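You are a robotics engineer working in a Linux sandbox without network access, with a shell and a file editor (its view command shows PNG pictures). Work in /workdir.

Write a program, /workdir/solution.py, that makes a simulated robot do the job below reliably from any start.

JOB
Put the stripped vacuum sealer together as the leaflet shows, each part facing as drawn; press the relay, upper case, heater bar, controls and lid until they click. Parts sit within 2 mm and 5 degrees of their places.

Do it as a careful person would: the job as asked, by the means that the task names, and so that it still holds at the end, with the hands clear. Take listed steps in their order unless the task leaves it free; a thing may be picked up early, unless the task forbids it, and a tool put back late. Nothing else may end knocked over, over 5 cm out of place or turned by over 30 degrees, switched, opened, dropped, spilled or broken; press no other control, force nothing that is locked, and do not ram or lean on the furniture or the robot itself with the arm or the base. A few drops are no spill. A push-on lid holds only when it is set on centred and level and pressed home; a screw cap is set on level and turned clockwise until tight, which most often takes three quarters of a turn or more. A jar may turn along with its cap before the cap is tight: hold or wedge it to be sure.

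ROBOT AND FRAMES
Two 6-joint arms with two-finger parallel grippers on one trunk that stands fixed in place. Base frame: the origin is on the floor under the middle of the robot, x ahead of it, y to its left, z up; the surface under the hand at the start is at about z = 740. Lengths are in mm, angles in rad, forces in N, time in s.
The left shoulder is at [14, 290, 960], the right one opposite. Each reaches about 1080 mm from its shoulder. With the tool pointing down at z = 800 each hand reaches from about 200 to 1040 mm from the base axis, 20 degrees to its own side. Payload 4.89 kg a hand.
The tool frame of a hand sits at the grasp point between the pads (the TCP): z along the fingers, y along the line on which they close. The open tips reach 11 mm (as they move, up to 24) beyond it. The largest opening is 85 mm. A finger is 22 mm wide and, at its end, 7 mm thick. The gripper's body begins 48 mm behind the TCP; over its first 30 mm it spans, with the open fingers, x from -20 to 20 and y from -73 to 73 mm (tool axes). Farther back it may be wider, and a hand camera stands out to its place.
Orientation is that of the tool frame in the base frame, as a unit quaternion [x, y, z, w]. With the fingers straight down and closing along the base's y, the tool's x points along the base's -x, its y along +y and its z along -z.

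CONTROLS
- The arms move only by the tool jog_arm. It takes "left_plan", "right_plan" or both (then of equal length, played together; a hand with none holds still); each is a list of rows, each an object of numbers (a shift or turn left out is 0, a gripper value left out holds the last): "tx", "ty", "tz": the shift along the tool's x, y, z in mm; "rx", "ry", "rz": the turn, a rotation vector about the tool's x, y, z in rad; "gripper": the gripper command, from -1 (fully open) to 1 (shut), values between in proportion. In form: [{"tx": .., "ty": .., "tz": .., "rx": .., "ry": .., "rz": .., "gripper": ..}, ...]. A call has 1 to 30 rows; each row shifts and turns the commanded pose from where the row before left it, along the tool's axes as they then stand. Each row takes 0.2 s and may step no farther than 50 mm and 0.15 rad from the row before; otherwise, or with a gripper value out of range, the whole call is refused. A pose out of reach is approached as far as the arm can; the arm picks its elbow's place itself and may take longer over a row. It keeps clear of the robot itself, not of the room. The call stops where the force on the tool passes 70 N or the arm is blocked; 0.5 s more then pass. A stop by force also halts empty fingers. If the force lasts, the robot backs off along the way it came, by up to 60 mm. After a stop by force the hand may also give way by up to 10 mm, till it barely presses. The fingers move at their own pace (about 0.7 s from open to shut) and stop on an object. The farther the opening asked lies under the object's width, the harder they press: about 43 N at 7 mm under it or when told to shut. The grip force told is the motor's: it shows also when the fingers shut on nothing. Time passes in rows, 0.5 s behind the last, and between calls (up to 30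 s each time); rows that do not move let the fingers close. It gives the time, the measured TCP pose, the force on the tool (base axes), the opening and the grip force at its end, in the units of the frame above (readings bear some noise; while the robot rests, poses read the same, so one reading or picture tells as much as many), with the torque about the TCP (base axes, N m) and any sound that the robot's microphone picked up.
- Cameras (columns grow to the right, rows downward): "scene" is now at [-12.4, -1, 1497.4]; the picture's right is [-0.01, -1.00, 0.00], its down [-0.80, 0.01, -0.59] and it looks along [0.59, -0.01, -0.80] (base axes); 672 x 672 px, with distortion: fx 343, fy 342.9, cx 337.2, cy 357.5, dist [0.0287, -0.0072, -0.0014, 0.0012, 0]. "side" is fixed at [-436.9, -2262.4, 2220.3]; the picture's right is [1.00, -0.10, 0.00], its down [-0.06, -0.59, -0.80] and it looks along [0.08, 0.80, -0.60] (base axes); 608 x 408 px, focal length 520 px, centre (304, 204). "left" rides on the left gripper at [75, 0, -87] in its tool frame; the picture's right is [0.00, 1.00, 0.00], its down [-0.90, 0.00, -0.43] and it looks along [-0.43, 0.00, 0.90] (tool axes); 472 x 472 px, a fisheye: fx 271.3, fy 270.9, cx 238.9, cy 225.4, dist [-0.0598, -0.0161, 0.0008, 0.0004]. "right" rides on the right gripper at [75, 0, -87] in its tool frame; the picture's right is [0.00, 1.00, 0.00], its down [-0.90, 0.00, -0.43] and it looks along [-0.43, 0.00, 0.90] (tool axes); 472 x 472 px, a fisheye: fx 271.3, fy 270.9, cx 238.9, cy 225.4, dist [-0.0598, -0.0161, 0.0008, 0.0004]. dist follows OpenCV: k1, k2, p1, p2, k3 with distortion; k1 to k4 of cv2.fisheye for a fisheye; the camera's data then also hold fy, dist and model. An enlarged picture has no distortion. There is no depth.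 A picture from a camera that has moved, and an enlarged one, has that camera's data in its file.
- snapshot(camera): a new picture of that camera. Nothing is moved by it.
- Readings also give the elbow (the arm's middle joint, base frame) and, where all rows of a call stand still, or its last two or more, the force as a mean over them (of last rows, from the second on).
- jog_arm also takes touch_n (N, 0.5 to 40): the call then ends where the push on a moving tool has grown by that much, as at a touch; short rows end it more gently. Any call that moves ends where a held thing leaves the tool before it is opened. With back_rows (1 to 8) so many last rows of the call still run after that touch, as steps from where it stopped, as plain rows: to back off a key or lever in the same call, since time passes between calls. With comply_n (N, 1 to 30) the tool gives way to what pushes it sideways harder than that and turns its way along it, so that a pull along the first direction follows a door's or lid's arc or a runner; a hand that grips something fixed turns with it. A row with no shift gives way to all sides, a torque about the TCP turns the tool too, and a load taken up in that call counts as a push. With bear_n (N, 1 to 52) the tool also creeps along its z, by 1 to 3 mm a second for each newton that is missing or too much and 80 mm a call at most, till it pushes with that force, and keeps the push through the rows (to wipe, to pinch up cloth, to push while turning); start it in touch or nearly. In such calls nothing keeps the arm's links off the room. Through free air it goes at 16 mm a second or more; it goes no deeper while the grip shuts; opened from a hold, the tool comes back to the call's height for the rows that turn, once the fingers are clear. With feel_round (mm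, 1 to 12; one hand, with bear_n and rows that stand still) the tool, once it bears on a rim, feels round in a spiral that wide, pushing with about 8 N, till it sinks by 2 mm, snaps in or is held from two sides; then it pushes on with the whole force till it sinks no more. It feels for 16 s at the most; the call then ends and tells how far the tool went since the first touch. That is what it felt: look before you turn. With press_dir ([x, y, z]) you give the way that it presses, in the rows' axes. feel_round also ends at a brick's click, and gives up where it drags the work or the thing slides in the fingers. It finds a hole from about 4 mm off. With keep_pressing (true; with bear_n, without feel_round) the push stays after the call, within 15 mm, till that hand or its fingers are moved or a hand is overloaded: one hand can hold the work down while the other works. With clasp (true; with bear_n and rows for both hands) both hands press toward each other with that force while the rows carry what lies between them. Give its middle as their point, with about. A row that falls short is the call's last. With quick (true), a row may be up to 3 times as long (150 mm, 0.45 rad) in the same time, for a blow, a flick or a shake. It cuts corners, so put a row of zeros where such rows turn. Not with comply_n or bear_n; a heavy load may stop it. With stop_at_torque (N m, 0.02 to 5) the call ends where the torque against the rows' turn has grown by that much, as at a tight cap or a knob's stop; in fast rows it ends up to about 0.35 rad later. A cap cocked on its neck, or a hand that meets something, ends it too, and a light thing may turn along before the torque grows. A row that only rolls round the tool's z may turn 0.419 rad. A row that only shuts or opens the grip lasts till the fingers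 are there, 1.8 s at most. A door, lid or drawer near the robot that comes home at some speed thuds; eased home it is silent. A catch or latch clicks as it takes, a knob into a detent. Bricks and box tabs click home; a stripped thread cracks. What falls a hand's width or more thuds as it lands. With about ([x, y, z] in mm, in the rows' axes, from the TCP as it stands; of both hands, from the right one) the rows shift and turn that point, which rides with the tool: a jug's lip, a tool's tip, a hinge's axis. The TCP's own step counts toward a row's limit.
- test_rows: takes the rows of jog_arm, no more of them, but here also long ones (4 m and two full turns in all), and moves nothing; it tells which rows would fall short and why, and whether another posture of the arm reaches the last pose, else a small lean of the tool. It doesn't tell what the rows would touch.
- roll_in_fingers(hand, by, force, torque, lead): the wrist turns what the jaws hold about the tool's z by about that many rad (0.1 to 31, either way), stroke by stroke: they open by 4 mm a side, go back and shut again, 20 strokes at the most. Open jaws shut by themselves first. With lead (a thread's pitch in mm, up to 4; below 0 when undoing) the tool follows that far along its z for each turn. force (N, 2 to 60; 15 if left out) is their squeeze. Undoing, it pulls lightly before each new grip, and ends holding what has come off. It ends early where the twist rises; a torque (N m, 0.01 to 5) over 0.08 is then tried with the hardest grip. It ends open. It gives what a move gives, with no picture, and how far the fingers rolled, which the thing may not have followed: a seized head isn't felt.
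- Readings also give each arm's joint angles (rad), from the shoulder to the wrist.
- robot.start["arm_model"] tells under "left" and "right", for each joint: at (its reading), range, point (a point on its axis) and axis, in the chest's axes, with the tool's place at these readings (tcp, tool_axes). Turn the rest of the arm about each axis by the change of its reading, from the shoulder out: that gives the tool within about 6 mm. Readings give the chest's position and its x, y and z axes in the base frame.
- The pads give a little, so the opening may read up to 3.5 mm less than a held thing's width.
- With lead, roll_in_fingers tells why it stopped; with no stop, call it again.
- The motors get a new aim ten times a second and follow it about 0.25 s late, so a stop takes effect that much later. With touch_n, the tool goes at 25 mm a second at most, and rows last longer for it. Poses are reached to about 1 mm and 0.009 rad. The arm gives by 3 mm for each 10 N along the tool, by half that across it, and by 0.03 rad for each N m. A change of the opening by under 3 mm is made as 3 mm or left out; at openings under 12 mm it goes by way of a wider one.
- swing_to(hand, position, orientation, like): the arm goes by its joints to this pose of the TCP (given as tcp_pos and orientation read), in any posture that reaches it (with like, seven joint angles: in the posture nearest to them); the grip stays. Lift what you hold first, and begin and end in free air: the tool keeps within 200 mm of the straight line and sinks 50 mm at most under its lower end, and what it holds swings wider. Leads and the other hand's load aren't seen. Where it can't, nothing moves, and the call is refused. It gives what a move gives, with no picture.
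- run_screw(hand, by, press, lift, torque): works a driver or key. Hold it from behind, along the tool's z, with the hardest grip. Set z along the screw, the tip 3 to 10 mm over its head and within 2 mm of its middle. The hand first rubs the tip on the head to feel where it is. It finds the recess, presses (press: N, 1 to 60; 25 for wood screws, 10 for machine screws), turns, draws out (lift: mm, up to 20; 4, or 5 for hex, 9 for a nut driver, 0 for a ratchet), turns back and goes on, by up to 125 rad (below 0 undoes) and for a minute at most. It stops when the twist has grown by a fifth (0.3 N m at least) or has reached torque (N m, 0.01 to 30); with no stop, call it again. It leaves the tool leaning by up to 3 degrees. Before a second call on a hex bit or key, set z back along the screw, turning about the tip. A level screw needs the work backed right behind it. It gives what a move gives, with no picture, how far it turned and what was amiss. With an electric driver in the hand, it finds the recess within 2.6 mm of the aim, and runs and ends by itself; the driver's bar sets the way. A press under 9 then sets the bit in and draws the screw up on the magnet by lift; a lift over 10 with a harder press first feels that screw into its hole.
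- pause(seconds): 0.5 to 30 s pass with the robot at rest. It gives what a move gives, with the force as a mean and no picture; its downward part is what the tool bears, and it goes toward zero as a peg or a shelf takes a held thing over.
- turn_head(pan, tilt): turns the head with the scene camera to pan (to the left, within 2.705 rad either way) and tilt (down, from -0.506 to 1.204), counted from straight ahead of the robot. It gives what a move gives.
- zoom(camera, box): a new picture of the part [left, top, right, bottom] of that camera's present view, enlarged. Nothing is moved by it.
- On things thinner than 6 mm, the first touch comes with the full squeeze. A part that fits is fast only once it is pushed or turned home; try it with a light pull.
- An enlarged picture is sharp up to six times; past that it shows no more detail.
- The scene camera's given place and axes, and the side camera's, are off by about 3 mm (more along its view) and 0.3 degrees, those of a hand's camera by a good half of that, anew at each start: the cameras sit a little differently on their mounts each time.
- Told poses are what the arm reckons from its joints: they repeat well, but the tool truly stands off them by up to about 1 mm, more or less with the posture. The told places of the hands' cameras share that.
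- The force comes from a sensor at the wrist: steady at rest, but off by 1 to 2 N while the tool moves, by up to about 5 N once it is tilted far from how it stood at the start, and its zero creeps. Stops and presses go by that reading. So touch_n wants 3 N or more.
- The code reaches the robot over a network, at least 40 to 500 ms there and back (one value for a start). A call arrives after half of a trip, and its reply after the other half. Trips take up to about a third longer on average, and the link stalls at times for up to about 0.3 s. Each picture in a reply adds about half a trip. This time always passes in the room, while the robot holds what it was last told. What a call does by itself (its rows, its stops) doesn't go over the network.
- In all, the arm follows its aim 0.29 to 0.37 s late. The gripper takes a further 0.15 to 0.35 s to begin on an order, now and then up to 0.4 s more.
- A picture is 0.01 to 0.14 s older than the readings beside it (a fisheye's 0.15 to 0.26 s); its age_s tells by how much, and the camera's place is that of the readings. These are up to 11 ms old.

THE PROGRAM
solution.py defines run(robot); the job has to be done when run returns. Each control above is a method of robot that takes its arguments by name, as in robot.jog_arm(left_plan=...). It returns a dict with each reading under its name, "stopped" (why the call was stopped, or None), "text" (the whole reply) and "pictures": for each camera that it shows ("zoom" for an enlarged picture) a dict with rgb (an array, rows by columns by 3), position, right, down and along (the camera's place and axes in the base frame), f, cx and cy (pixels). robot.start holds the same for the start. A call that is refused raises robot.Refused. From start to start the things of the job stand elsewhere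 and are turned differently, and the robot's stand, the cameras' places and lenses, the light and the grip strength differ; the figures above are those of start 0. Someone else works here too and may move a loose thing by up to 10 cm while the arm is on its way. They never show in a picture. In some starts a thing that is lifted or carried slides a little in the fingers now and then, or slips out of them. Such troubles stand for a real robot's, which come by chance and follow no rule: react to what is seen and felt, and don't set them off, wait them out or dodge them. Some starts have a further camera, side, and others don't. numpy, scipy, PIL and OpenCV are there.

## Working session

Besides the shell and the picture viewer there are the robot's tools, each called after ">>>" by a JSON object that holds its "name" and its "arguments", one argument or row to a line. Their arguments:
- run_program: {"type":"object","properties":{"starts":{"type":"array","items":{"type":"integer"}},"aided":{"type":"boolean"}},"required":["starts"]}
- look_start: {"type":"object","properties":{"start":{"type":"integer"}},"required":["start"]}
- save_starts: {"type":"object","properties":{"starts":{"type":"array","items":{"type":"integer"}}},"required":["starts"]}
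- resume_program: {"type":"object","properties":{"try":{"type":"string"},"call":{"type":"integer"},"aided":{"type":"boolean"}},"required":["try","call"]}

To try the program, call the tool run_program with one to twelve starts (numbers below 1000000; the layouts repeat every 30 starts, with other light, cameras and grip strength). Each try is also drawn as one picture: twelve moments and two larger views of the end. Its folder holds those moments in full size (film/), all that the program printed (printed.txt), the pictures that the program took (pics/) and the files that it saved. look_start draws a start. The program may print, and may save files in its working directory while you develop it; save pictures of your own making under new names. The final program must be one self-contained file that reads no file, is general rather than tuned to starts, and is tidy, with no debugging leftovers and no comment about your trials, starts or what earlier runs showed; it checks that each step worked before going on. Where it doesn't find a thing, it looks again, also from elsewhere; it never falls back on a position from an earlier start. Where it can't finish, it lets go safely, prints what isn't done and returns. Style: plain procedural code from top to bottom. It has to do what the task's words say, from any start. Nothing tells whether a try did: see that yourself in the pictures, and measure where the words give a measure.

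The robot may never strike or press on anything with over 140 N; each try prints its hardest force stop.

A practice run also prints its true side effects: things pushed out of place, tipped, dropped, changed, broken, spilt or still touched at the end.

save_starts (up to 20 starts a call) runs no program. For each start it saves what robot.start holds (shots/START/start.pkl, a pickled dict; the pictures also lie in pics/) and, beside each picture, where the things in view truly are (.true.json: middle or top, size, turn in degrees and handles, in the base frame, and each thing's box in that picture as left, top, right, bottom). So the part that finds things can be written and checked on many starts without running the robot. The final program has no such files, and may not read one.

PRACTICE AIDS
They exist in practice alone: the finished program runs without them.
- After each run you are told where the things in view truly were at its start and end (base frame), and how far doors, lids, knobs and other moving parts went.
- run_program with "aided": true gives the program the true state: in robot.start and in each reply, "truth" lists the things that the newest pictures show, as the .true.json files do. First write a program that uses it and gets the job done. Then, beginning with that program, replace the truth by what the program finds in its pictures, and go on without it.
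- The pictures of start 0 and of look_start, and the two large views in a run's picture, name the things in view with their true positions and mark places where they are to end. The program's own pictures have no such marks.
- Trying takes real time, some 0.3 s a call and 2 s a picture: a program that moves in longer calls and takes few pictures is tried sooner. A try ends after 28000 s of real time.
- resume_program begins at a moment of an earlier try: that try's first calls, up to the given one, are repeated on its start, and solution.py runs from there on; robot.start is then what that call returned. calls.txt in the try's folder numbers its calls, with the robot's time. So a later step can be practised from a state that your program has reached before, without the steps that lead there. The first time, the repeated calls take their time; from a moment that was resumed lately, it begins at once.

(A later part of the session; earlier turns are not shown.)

```bash
cd /workdir; cat src/c_find.py src/d_hand.py
```

```text
# ---------------------------------------------------------------- searching pictures for parts
# A colour is log(red / green) and log(green / blue), their tolerance, and its range of log brightness beside the wood.

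COLOURS = {
    'wood': (0.165, 0.295, 0.05, -1.0, 0.6), 'lit wood': (0.165, 0.295, 0.05, -0.3, 0.6),
    'white': (0.01, 0.035, 0.06, -0.2, 1.2),
    'grey': (-0.02, -0.04, 0.05, -0.7, 0.4), 'metal': (0.01, 0.04, 0.055, -0.7, 0.6),
    'dark': (-0.03, -0.04, 0.065, -1.3, -0.3), 'black': (0.01, -0.01, 0.08, -3.0, -0.7),
    'cream': (0.07, 0.16, 0.045, -0.4, 0.8), 'brown': (0.37, 0.47, 0.1, -1.2, 0.0),
    'red': (0.95, 0.12, 0.25, -1.5, 0.2), 'wine': (0.75, 0.1, 0.3, -2.5, -0.5),
    'orange': (0.6, 0.88, 0.2, -1.2, 0.4), 'yellow': (0.2, 1.3, 0.28, -1.3, 0.4),
    'green': (-0.75, 0.52, 0.25, -1.5, 0.3), 'teal': (-0.65, 0.02, 0.17, -0.9, 0.5),
    'sky': (-0.27, -0.17, 0.09, -0.7, 0.6), 'blue': (-0.6, -0.65, 0.22, -1.2, 0.3),
    'purple': (0.3, -0.6, 0.18, -1.2, 0.4),
}
TABLE = 740.0
WAYS = 8
CHANNELS = {name: WAYS + n for n, name in enumerate(COLOURS)}


def tones(rgb):
    red, green, blue = np.log(np.moveaxis(rgb, -1, 0).astype(np.float32) + 4)
    return np.stack([red - green, green - blue, (red + green + blue) / 3], -1)


def colour_cast(rgb, cast=(0, 0), reaches=(0.18, 0.12, 0.08)):
    """The tint of the camera and the light, from the table's colour in a picture."""
    chroma = tones(cv2.blur(rgb, (3, 3)))[::3, ::3, :2].reshape(-1, 2) - COLOURS['wood'][:2]
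    for reach in reaches:
        near = np.linalg.norm(chroma - cast, axis=1) < reach
        cast = np.median(chroma[near], 0) if near.mean() > 0.1 else cast
    return cast


def chart(view, cast, shrink):
    """A smaller copy of a view with maps of its edges, by direction, and of each colour."""
    shrink = max(shrink, 1)
    image, rgb = (cv2.resize(view[k].astype(np.float32), None, fx=1 / shrink, fy=1 / shrink,
                             interpolation=cv2.INTER_AREA) for k in ('image', 'rgb'))
    across, down = (cv2.Sobel(image, cv2.CV_32F, a, 1 - a) / 4 for a in (1, 0))
    whole = (across ** 2 + down ** 2).sum(-1) + 1e-6
    clear = whole / (whole + (2.5 * np.percentile(whole, 40) ** 0.5 + view['grain']) ** 2)
    maps = []
    for angle in np.arange(WAYS) * np.pi / WAYS:
        share = ((float(np.cos(angle)) * across + float(np.sin(angle)) * down) ** 2).sum(-1) / whole
        maps.append(cv2.dilate(clear * share ** 3, np.ones((3, 3), np.uint8)))
    tone = tones(cv2.GaussianBlur(rgb, (0, 0), 0.6))
    glare = np.clip((rgb.max(-1) - 238) / 70, 0, 0.2)
    light = None
    for first, second, tolerance, darkest, brightest in COLOURS.values():
        hue = np.array([first + cast[0], second + cast[1]], np.float32)
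        way = unit(hue)
        bleached = np.clip((hue - tone[..., :2]) @ way, 0, np.minimum(glare, hue @ way))
        off = ((tone[..., :2] - hue + bleached[..., None] * way) ** 2).sum(-1) / tolerance ** 2
        if light is None:
            wood = (off < 2).astype(np.float32) + 1e-4
            light = tone[..., 2] - cv2.blur(wood * tone[..., 2], (151, 151)) / cv2.blur(wood, (151, 151))
        off += (light - np.clip(light, darkest, brightest)) ** 2 / 0.2 ** 2
        maps.append(1 / (1 + (off / 4) ** 2))
    return dict(frame=view['frame'], f=view['f'] / shrink, centre=(view['centre'] + 0.5) / shrink - 0.5,
                image=image, maps=np.pad(np.array(maps, np.float32), ((0, 0), (1, 1), (1, 1))))


def edge_ways(sheet, points, ways):
    """The edge maps in which edges through the points show."""
    along = project(sheet, points + ways) - project(sheet, points)
    return np.round(np.arctan2(along[:, 0], -along[:, 1]) * WAYS / np.pi).astype(int) % WAYS


def unexplained(sheet, known):
    """A chart with less of what the known (model, frame) pairs account for: their edges and their colours."""
    maps, expected = sheet['maps'].copy(), np.zeros(sheet['maps'].shape[1:], np.uint8)
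    solids = [(carry(frame, solid['corners']), solid['colour']) for model, frame in known for solid in model['solids']]
    for corners, colour in sorted(solids, key=lambda solid: solid[0][:, 2].max()):
        cv2.fillConvexPoly(expected, cv2.convexHull(project(sheet, corners).astype(np.int32) + 1), CHANNELS.get(colour, 0))
    maps[CHANNELS['wood'] + 1:] *= 1 - 0.6 * np.take_along_axis(maps, expected[None], 0) * (expected > 0)
    kept = np.ones_like(maps[:WAYS])
    for model, frame in known:
        seen, points, _, _ = edges_in(sheet, model, frame)
        ways = model['ways'][seen] @ frame[:3, :3].T
        strokes = np.round(project(sheet, points[:, None] + ways[:, None] * [[-2], [2]]) + 1).astype(np.int32)
        channels, wide = edge_ways(sheet, points, ways), int(4 / pixel_size(sheet, frame[:3, 3]).clip(0.5)) + 2
        for way in range(WAYS):
            cv2.polylines(kept[way], strokes[(channels - way + 1) % WAYS < 3], False, 0.45, wide)
    maps[:WAYS] *= kept
    return dict(sheet, maps=maps)


def stencil(model, frame, eye, others=()):
    """What an eye should see of a model: its edge points, coloured points on it, and points just beside it."""
    seen = in_sight(model, frame, eye, others)
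    seen = seen[np.linspace(0, len(seen) - 1, min(len(seen), 90)).astype(int)]
    local = carry(inverse(frame), eye)
    aims = model['middle'] + SCATTER[:320, ::2] * (model['size'] + 14 + 0.1 * model['size'][:2].min())
    rays = unit(aims - local)
    reach = strike(model, local[None], rays)
    channels = np.array([CHANNELS.get(solid['colour'], 0) for solid in model['solids']])[reach.argmin(1)]
    on, beside = np.isfinite(reach.min(1)) & (channels > 0), np.isinf(strike(model, local[None], rays, 2.5).min(1))
    for other, place in others:
        free = ~hidden(other, place, carry(frame, aims), eye)
        on, beside = on & free, beside & free
    on, beside = np.flatnonzero(on)[:70], np.flatnonzero(beside)[:30]
    return dict(seen=seen, on=local + rays[on] * reach[on].min(1, keepdims=True), channels=channels[on],
                beside=aims[beside])


def likeness(sheet, model, frame, marks, shifts):
    """How like the model a chart looks at each shift of its pose: in edges, and in colours on it and round it."""
    seen, channels = marks['seen'], marks['channels']
    if not len(seen) or not len(channels):
        return np.zeros((2, len(shifts)))
    edge = carry(frame, model['points'][seen])
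    ways = edge_ways(sheet, edge + shifts.mean(0), model['ways'][seen] @ frame[:3, :3].T)
    points = np.vstack([edge, carry(frame, marks['on']), carry(frame, marks['beside'])])
    local = (carry(inverse(sheet['frame']), points).T[:, :, None].astype(np.float32)
             + (shifts @ sheet['frame'][:3, :3]).T[:, None].astype(np.float32))
    _, rows, columns = sheet['maps'].shape
    x, y = (np.clip(local[k] / local[2] * np.float32(sheet['f']) + np.float32(sheet['centre'][k] + 1.5), 0,
                    size - 1).astype(np.int32) for k, size in enumerate((columns, rows)))
    cells = np.split(y * columns + x, np.cumsum([len(seen), len(channels)]))
    maps = sheet['maps'].reshape(len(sheet['maps']), -1)
    counts = np.bincount(channels)
    edges = np.average(maps[ways[:, None], cells[0]], 0, model['weight'][seen])
    colours = np.average(maps[channels[:, None], cells[1]], 0, counts[channels] ** -0.3)
    apart = (maps[CHANNELS['wood']][cells[2]] + 1 - maps[np.flatnonzero(counts)[:, None, None], cells[2]].max(0)).sum(0)
    return np.array([edges, colours * (0.2 + 0.4 * (apart + 1) / (len(cells[2]) + 0.5))])


def search(sheet, model, rest, places, step, others=()):
    """The likeliest poses of a model that rests as given, turned any way, with its middle over one of the places."""
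    if not len(places):
        return []
    eye, found = sheet['frame'][:3, 3], []
    span = 2 * np.pi / (model['symmetry'] if rest[2, 2] > 0.9 else 1)
    count = int(np.ceil(span * np.linalg.norm(np.abs(rest[:2, :3]) @ model['size']) / 2 / min(1.3 * step, 8)))
    cells = (places[:, :2] - places[:, :2].min(0)) // 220 @ (1, 100)
    for cell in np.unique(cells):
        spots = places[cells == cell]
        middle = spots.mean(0)
        for n in range(count):
            frame = flat(*middle, span * n / count) @ rest
            if n % max(int(count * 0.4 / span), 1) == 0:
                marks = stencil(model, frame, eye, others)
            scores = likeness(sheet, model, frame, marks, spots - middle).prod(0)
            found += [(scores[k], pose(spots[k] - middle) @ frame) for k in np.argsort(-scores)[:2]]
    found.sort(key=lambda entry: -entry[0])
    kept = []
    for score, frame in found[:300]:
        if score > 0.5 * found[0][0] and not any(alike(model, frame, other, 2.5 * step) for _, other in kept):
            kept.append((score, frame))
    return kept


def twins(model):
    """The turns that leave a model looking as it did."""
    return [flat(0, 0, 0, 2 * np.pi * n / model['symmetry']) for n in range(model['symmetry'])]


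def alike(model, frame, other, within_mm):
    corners = model['middle'] + model['size'] * np.array([(1, 1, 1), (-1, -1, 1), (1, -1, -1)]) / 2
    return any(np.linalg.norm(carry(frame @ twin, corners) - carry(other, corners), axis=1).max() < within_mm
               for twin in twins(model))


def resting(model, turn=(0, 0, 0)):
    """The pose of a turned model that lies on the level z = 0 with its middle over the origin."""
    frame = pose(axes=spin(turn))
    return pose([*-carry(frame, model['middle'])[:2], -carry(frame, model['corners'])[:, 2].min()]) @ frame


def levelled(model, frame):
    """The pose turned about the model's middle till its nearest side is level."""
    top = frame[:3, np.abs(frame[2, :3]).argmax()]
    top = top * np.sign(top[2])
    turn = unit(np.cross(top, UP)) * np.arccos(min(top[2], 1))
    return nudge(frame, carry(frame, model['middle']), np.r_[0, 0, 0, turn])


def sightings(view, sheet, model, rests, places, step, others=(), most=6, play=1e-4):
    """Search, fit the best finds and rate them: (rating, pose), the best first. With a play of 1, their height and
    lean are fitted too. Of two poses that both fit, the one that explains more edges wins."""
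    rough, found, eye = [], [], view['frame'][:3, 3]
    for _, frame in sorted((find for rest in rests for find in search(sheet, model, rest, places, step, others)),
                           key=lambda entry: -entry[0]):
        if len(rough) < most and sum(np.linalg.norm(carry(frame - other, model['middle'])) < 30 for other in rough) < 8:
            rough.append(frame)
    for frame in rough:
        frame, merit = fit([view], model, frame, (5, 5, 5 * play, 0.15 * play, 0.15 * play, 0.2), step * np.array(
            [0.6, 0.5, 0.35, 0.25, 0.15, 0.08, 0.05]), others)
        edges, colours = likeness(sheet, model, frame, stencil(model, frame, eye, others), np.zeros((1, 3)))[:, 0]
        found.append((min(merit, 1.3 * edges) * colours, model['weight'][in_sight(model, frame, eye)].sum(), frame))
    richest = max((edges for _, edges, _ in found), default=1)
    return sorted(((rating * (edges / richest) ** 0.2, frame) for rating, edges, frame in found),
                  key=lambda entry: -entry[0])


def corner_cuts(view, model, frame, way):
    """Seen from straight above, how many more millimetres are cut off a block's corners at one end than at the other."""
    axes = np.array([way, np.cross(UP, way)])
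    corners = box_corners(model, frame)
    half = np.ptp(corners @ axes.T, axis=0) / 2
    steps = np.stack(np.meshgrid(*(np.arange(-h - 3, h + 3, 0.1) for h in half)), -1)
    middle = np.r_[corners.mean(0)[:2], corners[:, 2].max() - 1]
    chroma = sample(tones(cv2.GaussianBlur(view['rgb'], (0, 0), 1.2))[..., :2], project(view, middle + steps @ axes))
    beyond = (np.abs(steps) - half).max(-1)
    own, table = (np.linalg.norm(chroma - np.median(chroma[zone], 0), axis=-1) for zone in (beyond < -1, beyond > 1.5))
    inside = cv2.morphologyEx(((own < table) & (beyond < 1.5)).astype(np.uint8), cv2.MORPH_OPEN, np.ones((5, 5)))
    reach = (steps[inside > 0] @ np.array([(1, 0), (1, 1), (1, -1), (-1, 0), (-1, 1), (-1, -1)]).T).max(0, initial=0)
    return reach @ (2, -1, -1, -2, 1, 1)


def foot_found(view, model, frame):
    """A plain block fills the same room in several poses; only its foot is chamfered. Gives the pose that the view shows."""
    poses = [frame @ nudge(np.eye(4), model['middle'], np.r_[0, 0, 0, turn.as_rotvec()]) for turn in Rotation.create_group('O')
             if np.abs(np.abs(turn.apply(model['size'])) - model['size']).max() < 1]
    lying = [(corner_cuts(view, model, other, -other[:3, 2]), other) for other in poses if abs(other[2, 2]) < 0.5]
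    standing = [(0.8, other) for other in poses if other[2, 2] > 0.5]
    return max(standing + lying, key=lambda entry: entry[0])[1]


def grid(low, high, step, z):
    x, y = np.meshgrid(np.arange(low[0], high[0] + step / 2, step), np.arange(low[1], high[1] + step / 2, step))
    return np.column_stack([x.ravel(), y.ravel(), np.full(x.size, z)])


def likely_places(sheet, model, places):
    """Those places that have enough of the model's colours about them."""
    width = np.sort(model['size'])[1]
    side = int(1.5 * width / pixel_size(sheet, places.mean(0))) | 1
    colours = sheet['maps'][[CHANNELS[c] for c in {solid['colour'] for solid in model['solids']} if c]].max(0)
    share = look_up(cv2.blur(colours, (side, side)), project(sheet, places + model['middle'] * (0, 0, 1)) + 1)
    return places[share > np.clip(0.5 * share.max(), 0.06, 0.4 if width > 100 else 0.15)]


def mosaic(tiles):
    """One picture out of enlarged pictures that a camera took from one place."""
    f = tiles[0]['f']
    corners = np.array([(np.array([[0.5], [len(t['rgb']) - 1]]) - (t['cx'], t['cy'])) * f / t['f'] for t in tiles])
    low, high = corners[:, 0].min(0), corners[:, 1].max(0)
    size = tuple(int(n) for n in high - low)
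    canvas = np.zeros(size[::-1] + (3,), np.uint8)
    for tile in tiles:
        scale = f / tile['f']
        warp = np.column_stack([np.eye(2) * scale, (0.5 - np.array([tile['cx'], tile['cy']])) * scale - low])
        cv2.warpAffine(tile['rgb'], warp, size, canvas, borderMode=cv2.BORDER_TRANSPARENT)
    return dict(tiles[0], rgb=canvas, cx=0.5 - low[0], cy=0.5 - low[1])


# ---------------------------------------------------------------- the hand and arm
# The hand's shape is given in its tool frame.

SIDE = {'left': 1, 'right': -1}
TURN_STEP = np.radians(0.5)
BALL = unit(box_points(np.zeros(3), np.ones(3), 0.9))
PAD_WIDTH, PAD_LENGTH, PAD_THICK, PAD_CORNER = 21.8, 37.2, 6.62, 4.6


def tip(opening):
    """How far the fingertips reach beyond the TCP."""
    return np.sqrt(57.5 ** 2 - (opening / 2 - 5.6) ** 2) - 33.2


def hand_boxes(opening):
    """Pads, their backs, knuckles, links, palm, body and camera, each as (x, y, length, width, low, high)."""
    end, half = tip(opening), opening / 2
    finger = [(PAD_WIDTH, half, half + PAD_THICK, end - PAD_LENGTH, end),
              (15, half + PAD_THICK, half + 13.5, end - 38, end - 8),
              (27, half + 3, half + 34, end - 55, end - 38), (38, 0.6 * half + 3, 70, -100, end - 55)]
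    return ([(0, s * (inner + outer) / 2, length, outer - inner, low, high)
             for s in (-1, 1) for length, inner, outer, low, high in finger]
            + [(0, 0, 40, 60, -92, -48), (0, 0, 80, 80, -200, -74), (80, 0, 38, 30, -125, -83)])


@lru_cache(64)
def hand_model(opening):
    """The fingers, with those edges of the pads that the hand's camera sees."""
    x, end, root = PAD_WIDTH / 2, tip(opening), tip(opening) - PAD_LENGTH
    bend, rim = end - PAD_CORNER, end - 0.725 * PAD_CORNER
    pieces = [block(*box, drawn=False) for box in hand_boxes(opening)[:-2]]
    for s in (-1, 1):
        inner, layer, outer = s * (opening / 2 + np.array([0, 1.6, PAD_THICK]))
        pieces += [lines([(x, y, root), (x, y, bend)], False, (1, 0, 0)) for y in (inner, layer, outer)]
        pieces += 3 * [lines([(x, inner, z), (x, outer, z)], False, (1, 0, 0)) for z in (root, rim)]
        pieces += [lines([(x - PAD_CORNER, inner, end), (PAD_CORNER - x, inner, end)], False, (0, -s, 0)),
                   lines([(-x, inner, bend), (-x, inner, root)], False, (0, -s, 0))]
    return shape(pieces)


@lru_cache(64)
def hand_points(opening):
    return np.vstack([box_points(np.array([x, y, (low + high) / 2]), np.array([length, width, high - low]),
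                                 8 if high > 0 else 18) for x, y, length, width, low, high in hand_boxes(opening)])


def tool_pose(place, yaw, tilt=0.0):
    """A pose with the fingers down, closing along a level line; a positive tilt raises the camera's side."""
    return pose(place, spin((0, 0, yaw)) @ np.diag([-1.0, 1, -1]) @ spin((0, tilt, 0)))


def yaw_and_tilt(frame):
    return np.arctan2(-frame[0, 1], frame[1, 1]), np.arctan2(frame[2, 0], -frame[2, 2])


def wrist(hand, frame):
    """For a tool pose: the wrist's three joints, how far the arm is stretched, and the last joint's roll."""
    base = np.array([60, 420 * SIDE[hand], 960])
    outer = frame[:3, 3] - 242 * frame[:3, 2]
    out = (outer - base)[:2]
    heading = np.arctan2(out[1], out[0]) + SIDE[hand] * np.arcsin(133.3 / max(np.linalg.norm(out), 134))
    across = np.array([-np.sin(heading), np.cos(heading), 0])
    axis = unit(np.cross(frame[:3, 2], across))
    inner = outer - 100 * axis
    forearm = inner + 133.3 * SIDE[hand] * across
    return dict(joints=np.array([outer, inner, forearm]), stretch=np.linalg.norm(forearm - base),
                roll=np.arctan2(-axis @ frame[:3, 1], -axis @ frame[:3, 0]))


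def wrist_points(hand, frame):
    return (wrist(hand, frame)['joints'][:, None] + 75 * BALL).reshape(-1, 3)


def between(hand, start, end, pace, turn):
    """Evenly spaced poses up to the end pose; the yaw goes round the way that the wrist allows."""
    (yaw, tilt), (last_yaw, last_tilt) = yaw_and_tilt(start), yaw_and_tilt(end)
    swing = wrap(last_yaw - yaw)
    swing += 2 * np.pi * np.round((wrist(hand, end)['roll'] - wrist(hand, start)['roll'] - swing) / (2 * np.pi))
    shift = end[:3, 3] - start[:3, 3]
    count = int(max(np.linalg.norm(shift) / pace, np.hypot(swing, last_tilt - tilt) / turn)) + 1
    return [tool_pose(start[:3, 3] + share * shift, yaw + share * swing, tilt + share * (last_tilt - tilt))
            for share in np.arange(1, count) / count] + [end]


def rows_through(hand, start, frames, pace, turn):
    path = [start]
    for frame in frames:
        path += between(hand, path[-1], frame, pace, turn)
    steps = []
    for step in (inverse(a) @ b for a, b in zip(path, path[1:])):
        count = int(np.linalg.norm(spin_of(step)) / (1.1 * turn)) + 1
        shares = [pose(share * step[:3, 3], spin(share * spin_of(step))) for share in np.linspace(0, 1, count + 1)]
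        steps += [inverse(a) @ b for a, b in zip(shares, shares[1:])]
    return [dict(zip(('tx', 'ty', 'tz', 'rx', 'ry', 'rz'), map(float, np.r_[step[:3, 3], spin_of(step)])))
            for step in steps]


# ---------------------------------------------------------------- moving and looking
# The job is a dict that holds the robot, its newest readings and all that has been found out.


class Hitch(Exception):
    """A step did not come off and has to be taken again."""


def here(job, hand):
    return pose(job['read'][hand + '_tcp_pos'], Rotation.from_quat(job['read'][hand + '_orientation']).as_matrix())


def aimed(job, hand):
    """The hand's pose, with the orientation that it was last given unless it has strayed from that."""
    now = here(job, hand)
    if np.linalg.norm(spin_of(job['aim'][hand].T @ now[:3, :3])) > 0.025:
        job['aim'][hand] = now[:3, :3]
    return pose(now[:3, 3], job['aim'][hand])


def width(job, hand):
    return job['read'][hand + '_width']


def borne(job, hand):
    """The weight on the resting hand."""
    return -job['robot'].pause(seconds=1.5)[hand + '_contact_force'][2]


def raised(frame, by):
    return flat(0, 0, by) @ frame


def jog(job, hand, rows, **options):
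    """Play the rows; tells why they were stopped, if they were."""
    for first in range(0, len(rows), 30):
        reply = job['robot'].jog_arm(**{hand + '_plan': rows[first:first + 30]}, **options)
        job['read'].update(reply)
        job['clicks'] += any(line.startswith('heard') and ('snap' in line or 'click' in line)
                             for line in reply['text'].splitlines())
        if reply['stopped']:
            return reply['stopped']
    return None


def finger_row(opening):
    return dict(gripper=float(np.clip(1 - opening / 42.5, -1, 1)))


def grip(job, hand, opening):
    jog(job, hand, [finger_row(opening)])


def move(job, hand, frames, opening=None, pace=45, settle=False, **options):
    rows = rows_through(hand, aimed(job, hand), frames, pace, 0.13)
    if opening is not None:
        rows[0].update(finger_row(opening))
    stopped = jog(job, hand, rows + [{}] * (2 * settle), **options)
    if not stopped:
        job['aim'][hand] = frames[-1][:3, :3]
    return stopped


def in_reach(job, hand, frames):
    rows = rows_through(hand, aimed(job, hand), frames, 90, 0.3)
    return 'fall short' not in job['robot'].test_rows(**{hand + '_plan': rows[:30]})['text']


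def shift(job, hand, by, **options):
    """Go straight by whole millimetres, which is the step in which the arm settles."""
    return move(job, hand, [pose(np.round(by)) @ aimed(job, hand)], **options)


def trim(job, hand, frame, point=(0, 0, 0), **options):
    """A small move to a pose in the arm's own steps, which brings a point of the tool frame nearest to its place."""
    now, start = here(job, hand), aimed(job, hand)
    turn = spin(np.round(spin_of(frame @ inverse(now)) / TURN_STEP) * TURN_STEP)
    by = carry(frame, point) - turn @ now[:3, :3] @ point - now[:3, 3]
    return move(job, hand, [pose(start[:3, 3] + np.round(by), turn @ start[:3, :3])], **options)


def lens_pixels(lens, camera, points):
    """Where points lie in a camera's whole, distorted picture."""
    local = carry(inverse(camera), points).reshape(-1, 1, 3)
    local[..., 2] = np.maximum(local[..., 2], 1)
    matrix = np.array([[lens['f'], 0, lens['cx']], [0, lens.get('fy', lens['f']), lens['cy']], [0, 0, 1]])
    model = cv2.fisheye if lens.get('model') == 'fisheye' else cv2
    bend = np.array(lens.get('dist', np.zeros(4)), float)
    return model.projectPoints(local, np.zeros(3), np.zeros(3), matrix, bend)[0][:, 0]


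def enlarge(job, camera, middle, side):
    size = np.array(job['lens'][camera]['rgb'].shape[1::-1])
    side = int(np.clip(side, size.min() / 6 + 1, 0.72 * size.min()))
    left, top = (int(n) for n in np.clip(middle - side / 2, 0, size - side))
    return job['robot'].zoom(camera=camera, box=[left, top, left + side, top + side])['pictures']['zoom']


def look(job, hand, points, margin):
    """An enlarged view from the hand's camera that takes in the points and a margin round them."""
    camera = here(job, hand) @ job['mount'][hand]
    spread = np.vstack([points + margin * way for way in np.array([(1, 0, 0), (-1, 0, 0), (0, 1, 0), (0, -1, 0)])])
    lens = job['lens'][hand]
    pixels = np.clip(lens_pixels(lens, camera, spread), 0, lens['rgb'].shape[1::-1])
    low, high = pixels.min(0), pixels.max(0)
    return make_view(enlarge(job, hand, (low + high) / 2, max(high - low)), camera)


def is_long(model):
    return model['size'][0] > 150


def study(job, hand, model, frame, margin):
    """Enlarged views of a part: of all of it and, if it is long, of the end under the camera."""
    corners = box_corners(model, frame)
    nearest = np.argsort(np.linalg.norm(corners - (here(job, hand) @ job['mount'][hand])[:3, 3], axis=1))[:4]
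    return [look(job, hand, corners, margin)] + ([look(job, hand, corners[nearest], 18)] if is_long(model) else [])


def fingers(job, hand):
    return hand_model(width(job, hand)), here(job, hand)


def calibrate(job, hand):
    """Find where the hand's camera truly sits by looking at the pads, and its tint by looking at the table."""
    picture = job['lens'][hand] = job['robot'].snapshot(camera=hand)['pictures'][hand]
    job['mount'][hand] = told = inverse(here(job, hand)) @ camera_frame(picture)
    job['cast'][hand] = colour_cast(picture['rgb'][40:240, 100:-100])
    model, tool = fingers(job, hand)
    views = [look(job, hand, carry(tool, model['points'][s * model['points'][:, 1] > 0]), 5) for s in (-1, 1)]
    found, merit = refine(views, model, tool, (5, 5, 6, 0.004, 0.004, 0.004))
    if merit > 0.7:
        job['mount'][hand] = inverse(found) @ tool @ told
    return merit > 0.7
```

```bash
cd /workdir; cat src/e_table.py
```

```text
# ---------------------------------------------------------------- what lies on the table
# A thing is a dict with its kind and its pose, which is None while it is lost.

NEAR, FAR, CELL = np.array([220, -700]), np.array([1080, 760]), 4
PARKS = {'high': (470, 330, 1220), 'aside': (420, 660, 1030)}
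QUARTER = np.pi / 2
FAINTEST = 0.08
USUAL_TURN = {'relay': (QUARTER, 0, 0), 'catch': (0, QUARTER, 0)}


def sides(model):
    """The ways in which a part may come to rest after a fall; the broad ones land as they were carried."""
    if is_long(model) and model['size'][1] > 30:
        return [resting(model)]
    turns = {(0, 0): True, (1, 0): True, (-1, 0): model['symmetry'] == 1,
             (2, 0): model['kind'] not in SAME_FROM_ABOVE + ('valve', 'pump'),
             (0, 1): model['size'][0] < 50 and model['symmetry'] < 4}
    return [resting(model, (x * QUARTER, y * QUARTER, 0)) for (x, y), distinct in turns.items() if distinct]


def model_of(job, thing):
    return job['built'] if thing is job['case'] else MODELS[thing['kind']]


def middle_of(job, thing):
    return carry(thing['pose'], model_of(job, thing)['middle'])


def placed_things(job, but=None):
    return [thing for thing in [job['case'], *job['loose']] if thing is not but and thing['pose'] is not None]


def known_shapes(job, but):
    return [(model_of(job, thing), thing['pose']) for thing in placed_things(job, but)]


def gaps(model, frame, points):
    """How far points lie outside a model's bounding box."""
    return (np.abs(carry(inverse(frame), points) - model['middle']) - model['size'] / 2).max(-1)


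def true_gaps(model, frame, points):
    """The same, but for near points how far they lie outside the model itself."""
    result = gaps(model, frame, points)
    near = carry(inverse(frame), points[result < 7])
    beyond = near @ model['planes'][:, :3].T - model['planes'][:, 3]
    result[result < 7] = np.maximum.reduceat(beyond, model['starts'], 1).min(1)
    return result


def clutter_under(job, points):
    return look_up(job['clutter'], (points[..., :2] + job['slant'] - NEAR) / CELL)


def crowding(job, points, but=None):
    """How much points run into or come near other things; 0 where they are well clear."""
    clutter = clutter_under(job, points)
    cost = 0.25 * np.clip(TABLE + clutter + 5 - points[:, 2], 0, 40)[clutter > 0].sum()
    cost += 20 * np.maximum(TABLE + 0.5 - points[:, 2], 0).sum()
    for thing in placed_things(job, but):
        gap = true_gaps(model_of(job, thing), thing['pose'], points)
        cost += 0.025 * (np.clip(7 - gap, 0, 7) ** 2).sum() + 30 * np.clip(2.5 - gap.min(), 0, 4)
    return cost


def strain(job, hand, frame):
    """How near a tool pose brings the arm to its limits, to the robot itself or to the table; 0 where it is at ease."""
    arm, points = wrist(hand, frame), wrist_points(hand, frame)
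    low = (TABLE + 30 + clutter_under(job, points) - points[:, 2]).max()
    near_trunk = 250 - np.linalg.norm(arm['joints'][:, :2], axis=1).min()
    near_other_arm = 210 - np.linalg.norm(frame[:2, 3] - (168, -334 * SIDE[hand]))
    return (5 * max(arm['stretch'] - 795, 174 - arm['stretch'], near_trunk, near_other_arm, 0) + 4 * max(low, 0)
            + 2000 * max(abs(arm['roll']) - 2.8, 0))


def overlaps(job, thing, frame):
    """Whether a part at a pose would reach over or touch another thing."""
    model = MODELS[thing['kind']]
    points = carry(frame, box_points(model['middle'], model['size'], 10)) * (1, 1, 0) + (TABLE + 4) * UP
    return any(gaps(model_of(job, other), other['pose'], points).min() < 0 for other in placed_things(job, thing))


def perched(job, thing):
    """Whether a part may lie on another thing, so that its height and lean are unsure."""
    return thing['strayed'] and overlaps(job, thing, thing['pose'])


def stray_sightings(job, view, sheet, thing, places, step, others=()):
    """Search for a part that may lie on any of its sides, also leaning on other things or on top of them."""
    model, eye = MODELS[thing['kind']], view['frame'][:3, 3]
    places = likely_places(sheet, model, places)
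    rays, reach = unit(places - eye), np.linalg.norm(places - eye, axis=1)
    near = np.zeros(len(places), bool)
    for other, frame in known_shapes(job, thing):
        for first in range(0, len(places) * is_long(other), 1000):
            some = slice(first, first + 1000)
            hits = strike(other, carry(inverse(frame), eye)[None], rays[some] @ frame[:3, :3])
            reach[some] = np.minimum(reach[some], hits.min(1))
            near[some] |= gaps(other, frame, eye + reach[some, None] * rays[some]) < model['size'].max() / 3
    lean = 0.17 if is_long(model) else 0.35
    leans = [(0, 0, 0), (0, -lean, 0), (0, lean, 0)] + [(-0.2, 0, 0), (0.2, 0, 0)] * (len(sides(model)) == 1)
    leaning = [resting(model, spin_of(spin(by) @ rest[:3, :3])) for rest in sides(model) for by in leans]
    aloft = sightings(view, sheet, model, leaning, (eye + reach[:, None] * rays)[near], step, others, 20, 1)
    found = sightings(view, sheet, model, sides(model), places, step, others, 16) + [
        (rating, frame) for rating, frame in aloft if overlaps(job, thing, levelled(model, frame))]
    return sorted(found, key=lambda entry: -entry[0])


def skyline(job, points):
    """The height of whatever stands under or just beside each point."""
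    heights = TABLE + clutter_under(job, points)
    for thing in placed_things(job):
        corners = box_corners(model_of(job, thing), thing['pose'])
        level = np.column_stack([points[:, :2], np.full(len(points), corners[:, 2].mean())])
        over = gaps(model_of(job, thing), thing['pose'], level) < 15
        heights[over] = np.maximum(heights[over], corners[:, 2].max())
    return heights


def holding(job, hand):
    return job['load'] is not None and job['load']['hand'] == hand


def bulk(job, hand, opening):
    """Points round the hand and what it holds, in the tool frame."""
    if not holding(job, hand):
        return hand_points(opening)
    model = job['load']['model']
    return np.vstack([hand_points(job['load']['span'] + 14),
                      carry(job['load']['held'], box_points(model['middle'], model['size'], 12))])


def travel(job, hand, frames, **options):
    """A move through what should be free air."""
    for path in (frames, frames[-1:]):
        stopped = move(job, hand, path, **options)
        if stopped:
            break
        if np.linalg.norm(here(job, hand)[:3, 3] - frames[-1][:3, 3]) < 3:
            return
    job['shunned'].append((hand, frames[-1]))
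    raise Hitch(f'the {hand} hand ' + ('was stopped on its way' if stopped else 'did not reach its aim'))


def safe_height(job, hand, frame):
    """How high the TCP has to be at a pose for the hand, its load and the wrist to pass over everything."""
    swept = np.vstack([carry(frame, bulk(job, hand, 70)), wrist_points(hand, frame)])
    return frame[2, 3] + (skyline(job, swept) - swept[:, 2]).max() + (12 if holding(job, hand) else 25)


def flight(job, hand, end, then=()):
    """Poses that lead over everything to above an end pose: straight, or else by a place where the arm turns easily."""
    start, roomy = aimed(job, hand), np.array([540, 220 * SIDE[hand], end[2, 3]])
    drawn_in = pose(30 * unit((roomy - start[:3, 3]) * (1, 1, 0))) @ start
    for stops in ([start, end], [drawn_in, pose(roomy, start[:3, :3]), pose(roomy, end[:3, :3]), end]):
        level = max(safe_height(job, hand, frame) for a, b in zip(stops, stops[1:])
                    for frame in [a, *between(hand, a, b, 25, 0.25)])
        path = [raised(frame, max(level - frame[2, 3], 0)) for frame in stops]
        if in_reach(job, hand, [*path, *then]):
            return path
    job['shunned'].append((hand, end))
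    raise Hitch(f'the {hand} hand cannot get there')


def park(job, hand, place):
    if job['parked'].get(hand) != place:
        x, y, z = PARKS[place]
        end = tool_pose((x, SIDE[hand] * y, z), 0)
        *path, over = flight(job, hand, tool_pose((*end[:2, 3], TABLE + 200), 0))
        part_way = pose((*(0.6 * path[-1][:2, 3] + 0.4 * end[:2, 3]), max(path[-1][2, 3], over[2, 3])), path[-1][:3, :3])
        travel(job, hand, [*path, part_way, end], opening=None if holding(job, hand) else 70, settle=True)
        job['parked'][hand] = place


def take_turn(job, hand):
    """Get the other hand out of this one's way."""
    for other in SIDE:
        if other != hand:
            park(job, other, 'aside')
    job['parked'][hand] = None


def hover(job, hand, tool, opening=70, slow=0):
    """Go over everything to a pose. The last part, where something may be in the way, is felt."""
    take_turn(job, hand)
    points = carry(tool, bulk(job, hand, opening))
    slow = max((TABLE + np.maximum(clutter_under(job, points), 40) + 8 - points[:, 2]).max(), slow)
    above = raised(tool, slow)
    travel(job, hand, [*flight(job, hand, above, [tool]), above], opening=opening, settle=True)
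    if slow > 0:
        travel(job, hand, [tool], pace=4, settle=True, touch_n=8)


def head_view(job):
    """The whole table as the head's camera sees it."""
    lens = job['lens']['scene']
    pixels = lens_pixels(lens, camera_frame(lens), [(x, y, TABLE) for x in (NEAR[0], FAR[0]) for y in (NEAR[1], FAR[1])])
    low, high = np.maximum(pixels.min(0), 0), np.minimum(pixels.max(0), lens['rgb'].shape[1::-1])
    side = max((high - low) / (4, 2)) + 4
    columns, rows = (np.linspace(low[k] + side / 2, high[k] - side / 2, n) for k, n in enumerate((4, 2)))
    picture = mosaic([enlarge(job, 'scene', np.array([x, y]), side) for y in rows for x in columns])
    return make_view(picture, pose((*-job['slant'], 0)) @ camera_frame(picture))


def map_clutter(job, view, sheet):
    """Bound the height of all that is neither bare table nor a known part. Only leaflets, which lean back, are tall."""
    strange = (sheet['maps'][CHANNELS['lit wood'], 1:-1, 1:-1] < 0.25).astype(np.uint8)
    for thing in placed_things(job):
        corners = box_corners(model_of(job, thing), thing['pose'], 5)
        cv2.fillConvexPoly(strange, cv2.convexHull(project(sheet, corners).astype(np.int32)), 0)
    strange = cv2.morphologyEx(strange, cv2.MORPH_OPEN, np.ones((3, 3), np.uint8))
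    strange = cv2.dilate(cv2.morphologyEx(strange, cv2.MORPH_CLOSE, np.ones((5, 5), np.uint8)), None)
    job.setdefault('backdrop', strange)
    cells = grid(NEAR, FAR, CELL, TABLE).reshape(-1, (FAR[0] - NEAR[0]) // CELL + 1, 3) - (*job['slant'], 0)
    layers = np.cumprod([look_up(strange, project(sheet, cells + (0, 0, z))) for z in range(0, 270, 10)], 0)
    count = np.cumsum(layers[0], 1)
    depth = CELL * (count - np.maximum.accumulate(np.where(layers[0], 0, count), 1))
    heights = np.minimum(10 * layers.sum(0), np.maximum(1.7 * depth, 140)).astype(np.float32)
    job['clutter'] = cv2.dilate(heights, cv2.getStructuringElement(cv2.MORPH_ELLIPSE, (5, 5)))


def assign(job, finds):
    """Give each thing the best of its finds (rating, thing, pose) that no other thing has taken."""
    for rating, thing, frame in sorted(finds, key=lambda find: -find[0]):
        model = model_of(job, thing)
        middle = carry(frame, model['middle'])
        taken = any(min(gaps(model_of(job, other), other['pose'], middle), gaps(model, frame, middle_of(job, other))) < 3
                    for other in placed_things(job))
        if thing['pose'] is None and rating > 0.2 and not taken:
            thing.update(pose=frame, rating=rating, first=thing['first'] or [np.r_[middle[:2], TABLE]])


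def trust(job, thing, frame):
    """How much a find of a stray part counts: less where it has been looked for in vain, and far from its last place."""
    model = MODELS[thing['kind']]
    middle = carry(frame, model['middle'])
    doubts = sum(gaps(model, frame, spot) < 5 for spot in job['refuted'])
    return 0.5 ** doubts / (1 + (0 if thing['last'] is None else np.linalg.norm(middle - thing['last']) / 500))


def survey(job, place='high', stray=None):
    """With the arms parked, see whether the known things still lie where they did, and search for the others."""
    for hand in SIDE:
        park(job, hand, place)
    view = head_view(job)
    sheet = chart(view, job['cast'].setdefault('scene', colour_cast(view['rgb'])), 2)
    places = grid(NEAR, FAR - 30, 4, TABLE)
    finds, known = [], job['case']['pose']
    for thing in [job['case'], *job['loose']]:
        if thing is stray or (job['load'] and thing is job['load']['thing']):
            continue
        model, found = model_of(job, thing), []
        step = 4 if model['size'][:2].min() < 100 else 8
        if thing['pose'] is not None:
            middle = middle_of(job, thing)
            rest = pose((-middle[0], -middle[1], -TABLE)) @ thing['pose']
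            found = sightings(view, sheet, model, [rest], grid(middle - 12, middle + 12, step, TABLE), step, most=4)
        if not found or found[0][0] < 0.3:
            rest = resting(model, USUAL_TURN.get(thing['kind'], (0, 0, 0)))
            likely = likely_places(sheet, model, places[(places[:, :2] % step < 4).all(1)])
            found += sightings(view, sheet, model, [rest], likely, step, most=10)
        finds += [(rating, thing, frame) for rating, frame in found]
        thing['pose'] = None
    assign(job, finds)
    seen = job['case']['pose']
    if known is not None and (stray if seen is None else alike(job['built'], known, seen, 8)):
        job['case']['pose'] = known
    else:
        job['case_sighted'] = False
    if stray:
        foreground = unexplained(sheet, known_shapes(job, stray))
        foreground['maps'] *= np.pad(1 - 0.6 * job['backdrop'], 1)
        found = [(rating * trust(job, stray, frame), levelled(MODELS[stray['kind']], frame))
                 for rating, frame in stray_sightings(job, view, foreground, stray, places, 4)]
        rating, frame = max(found, key=lambda entry: entry[0], default=(0, None))
        stray.update(pose=frame if rating > FAINTEST else None, rating=rating)
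    map_clutter(job, view, sheet)
```

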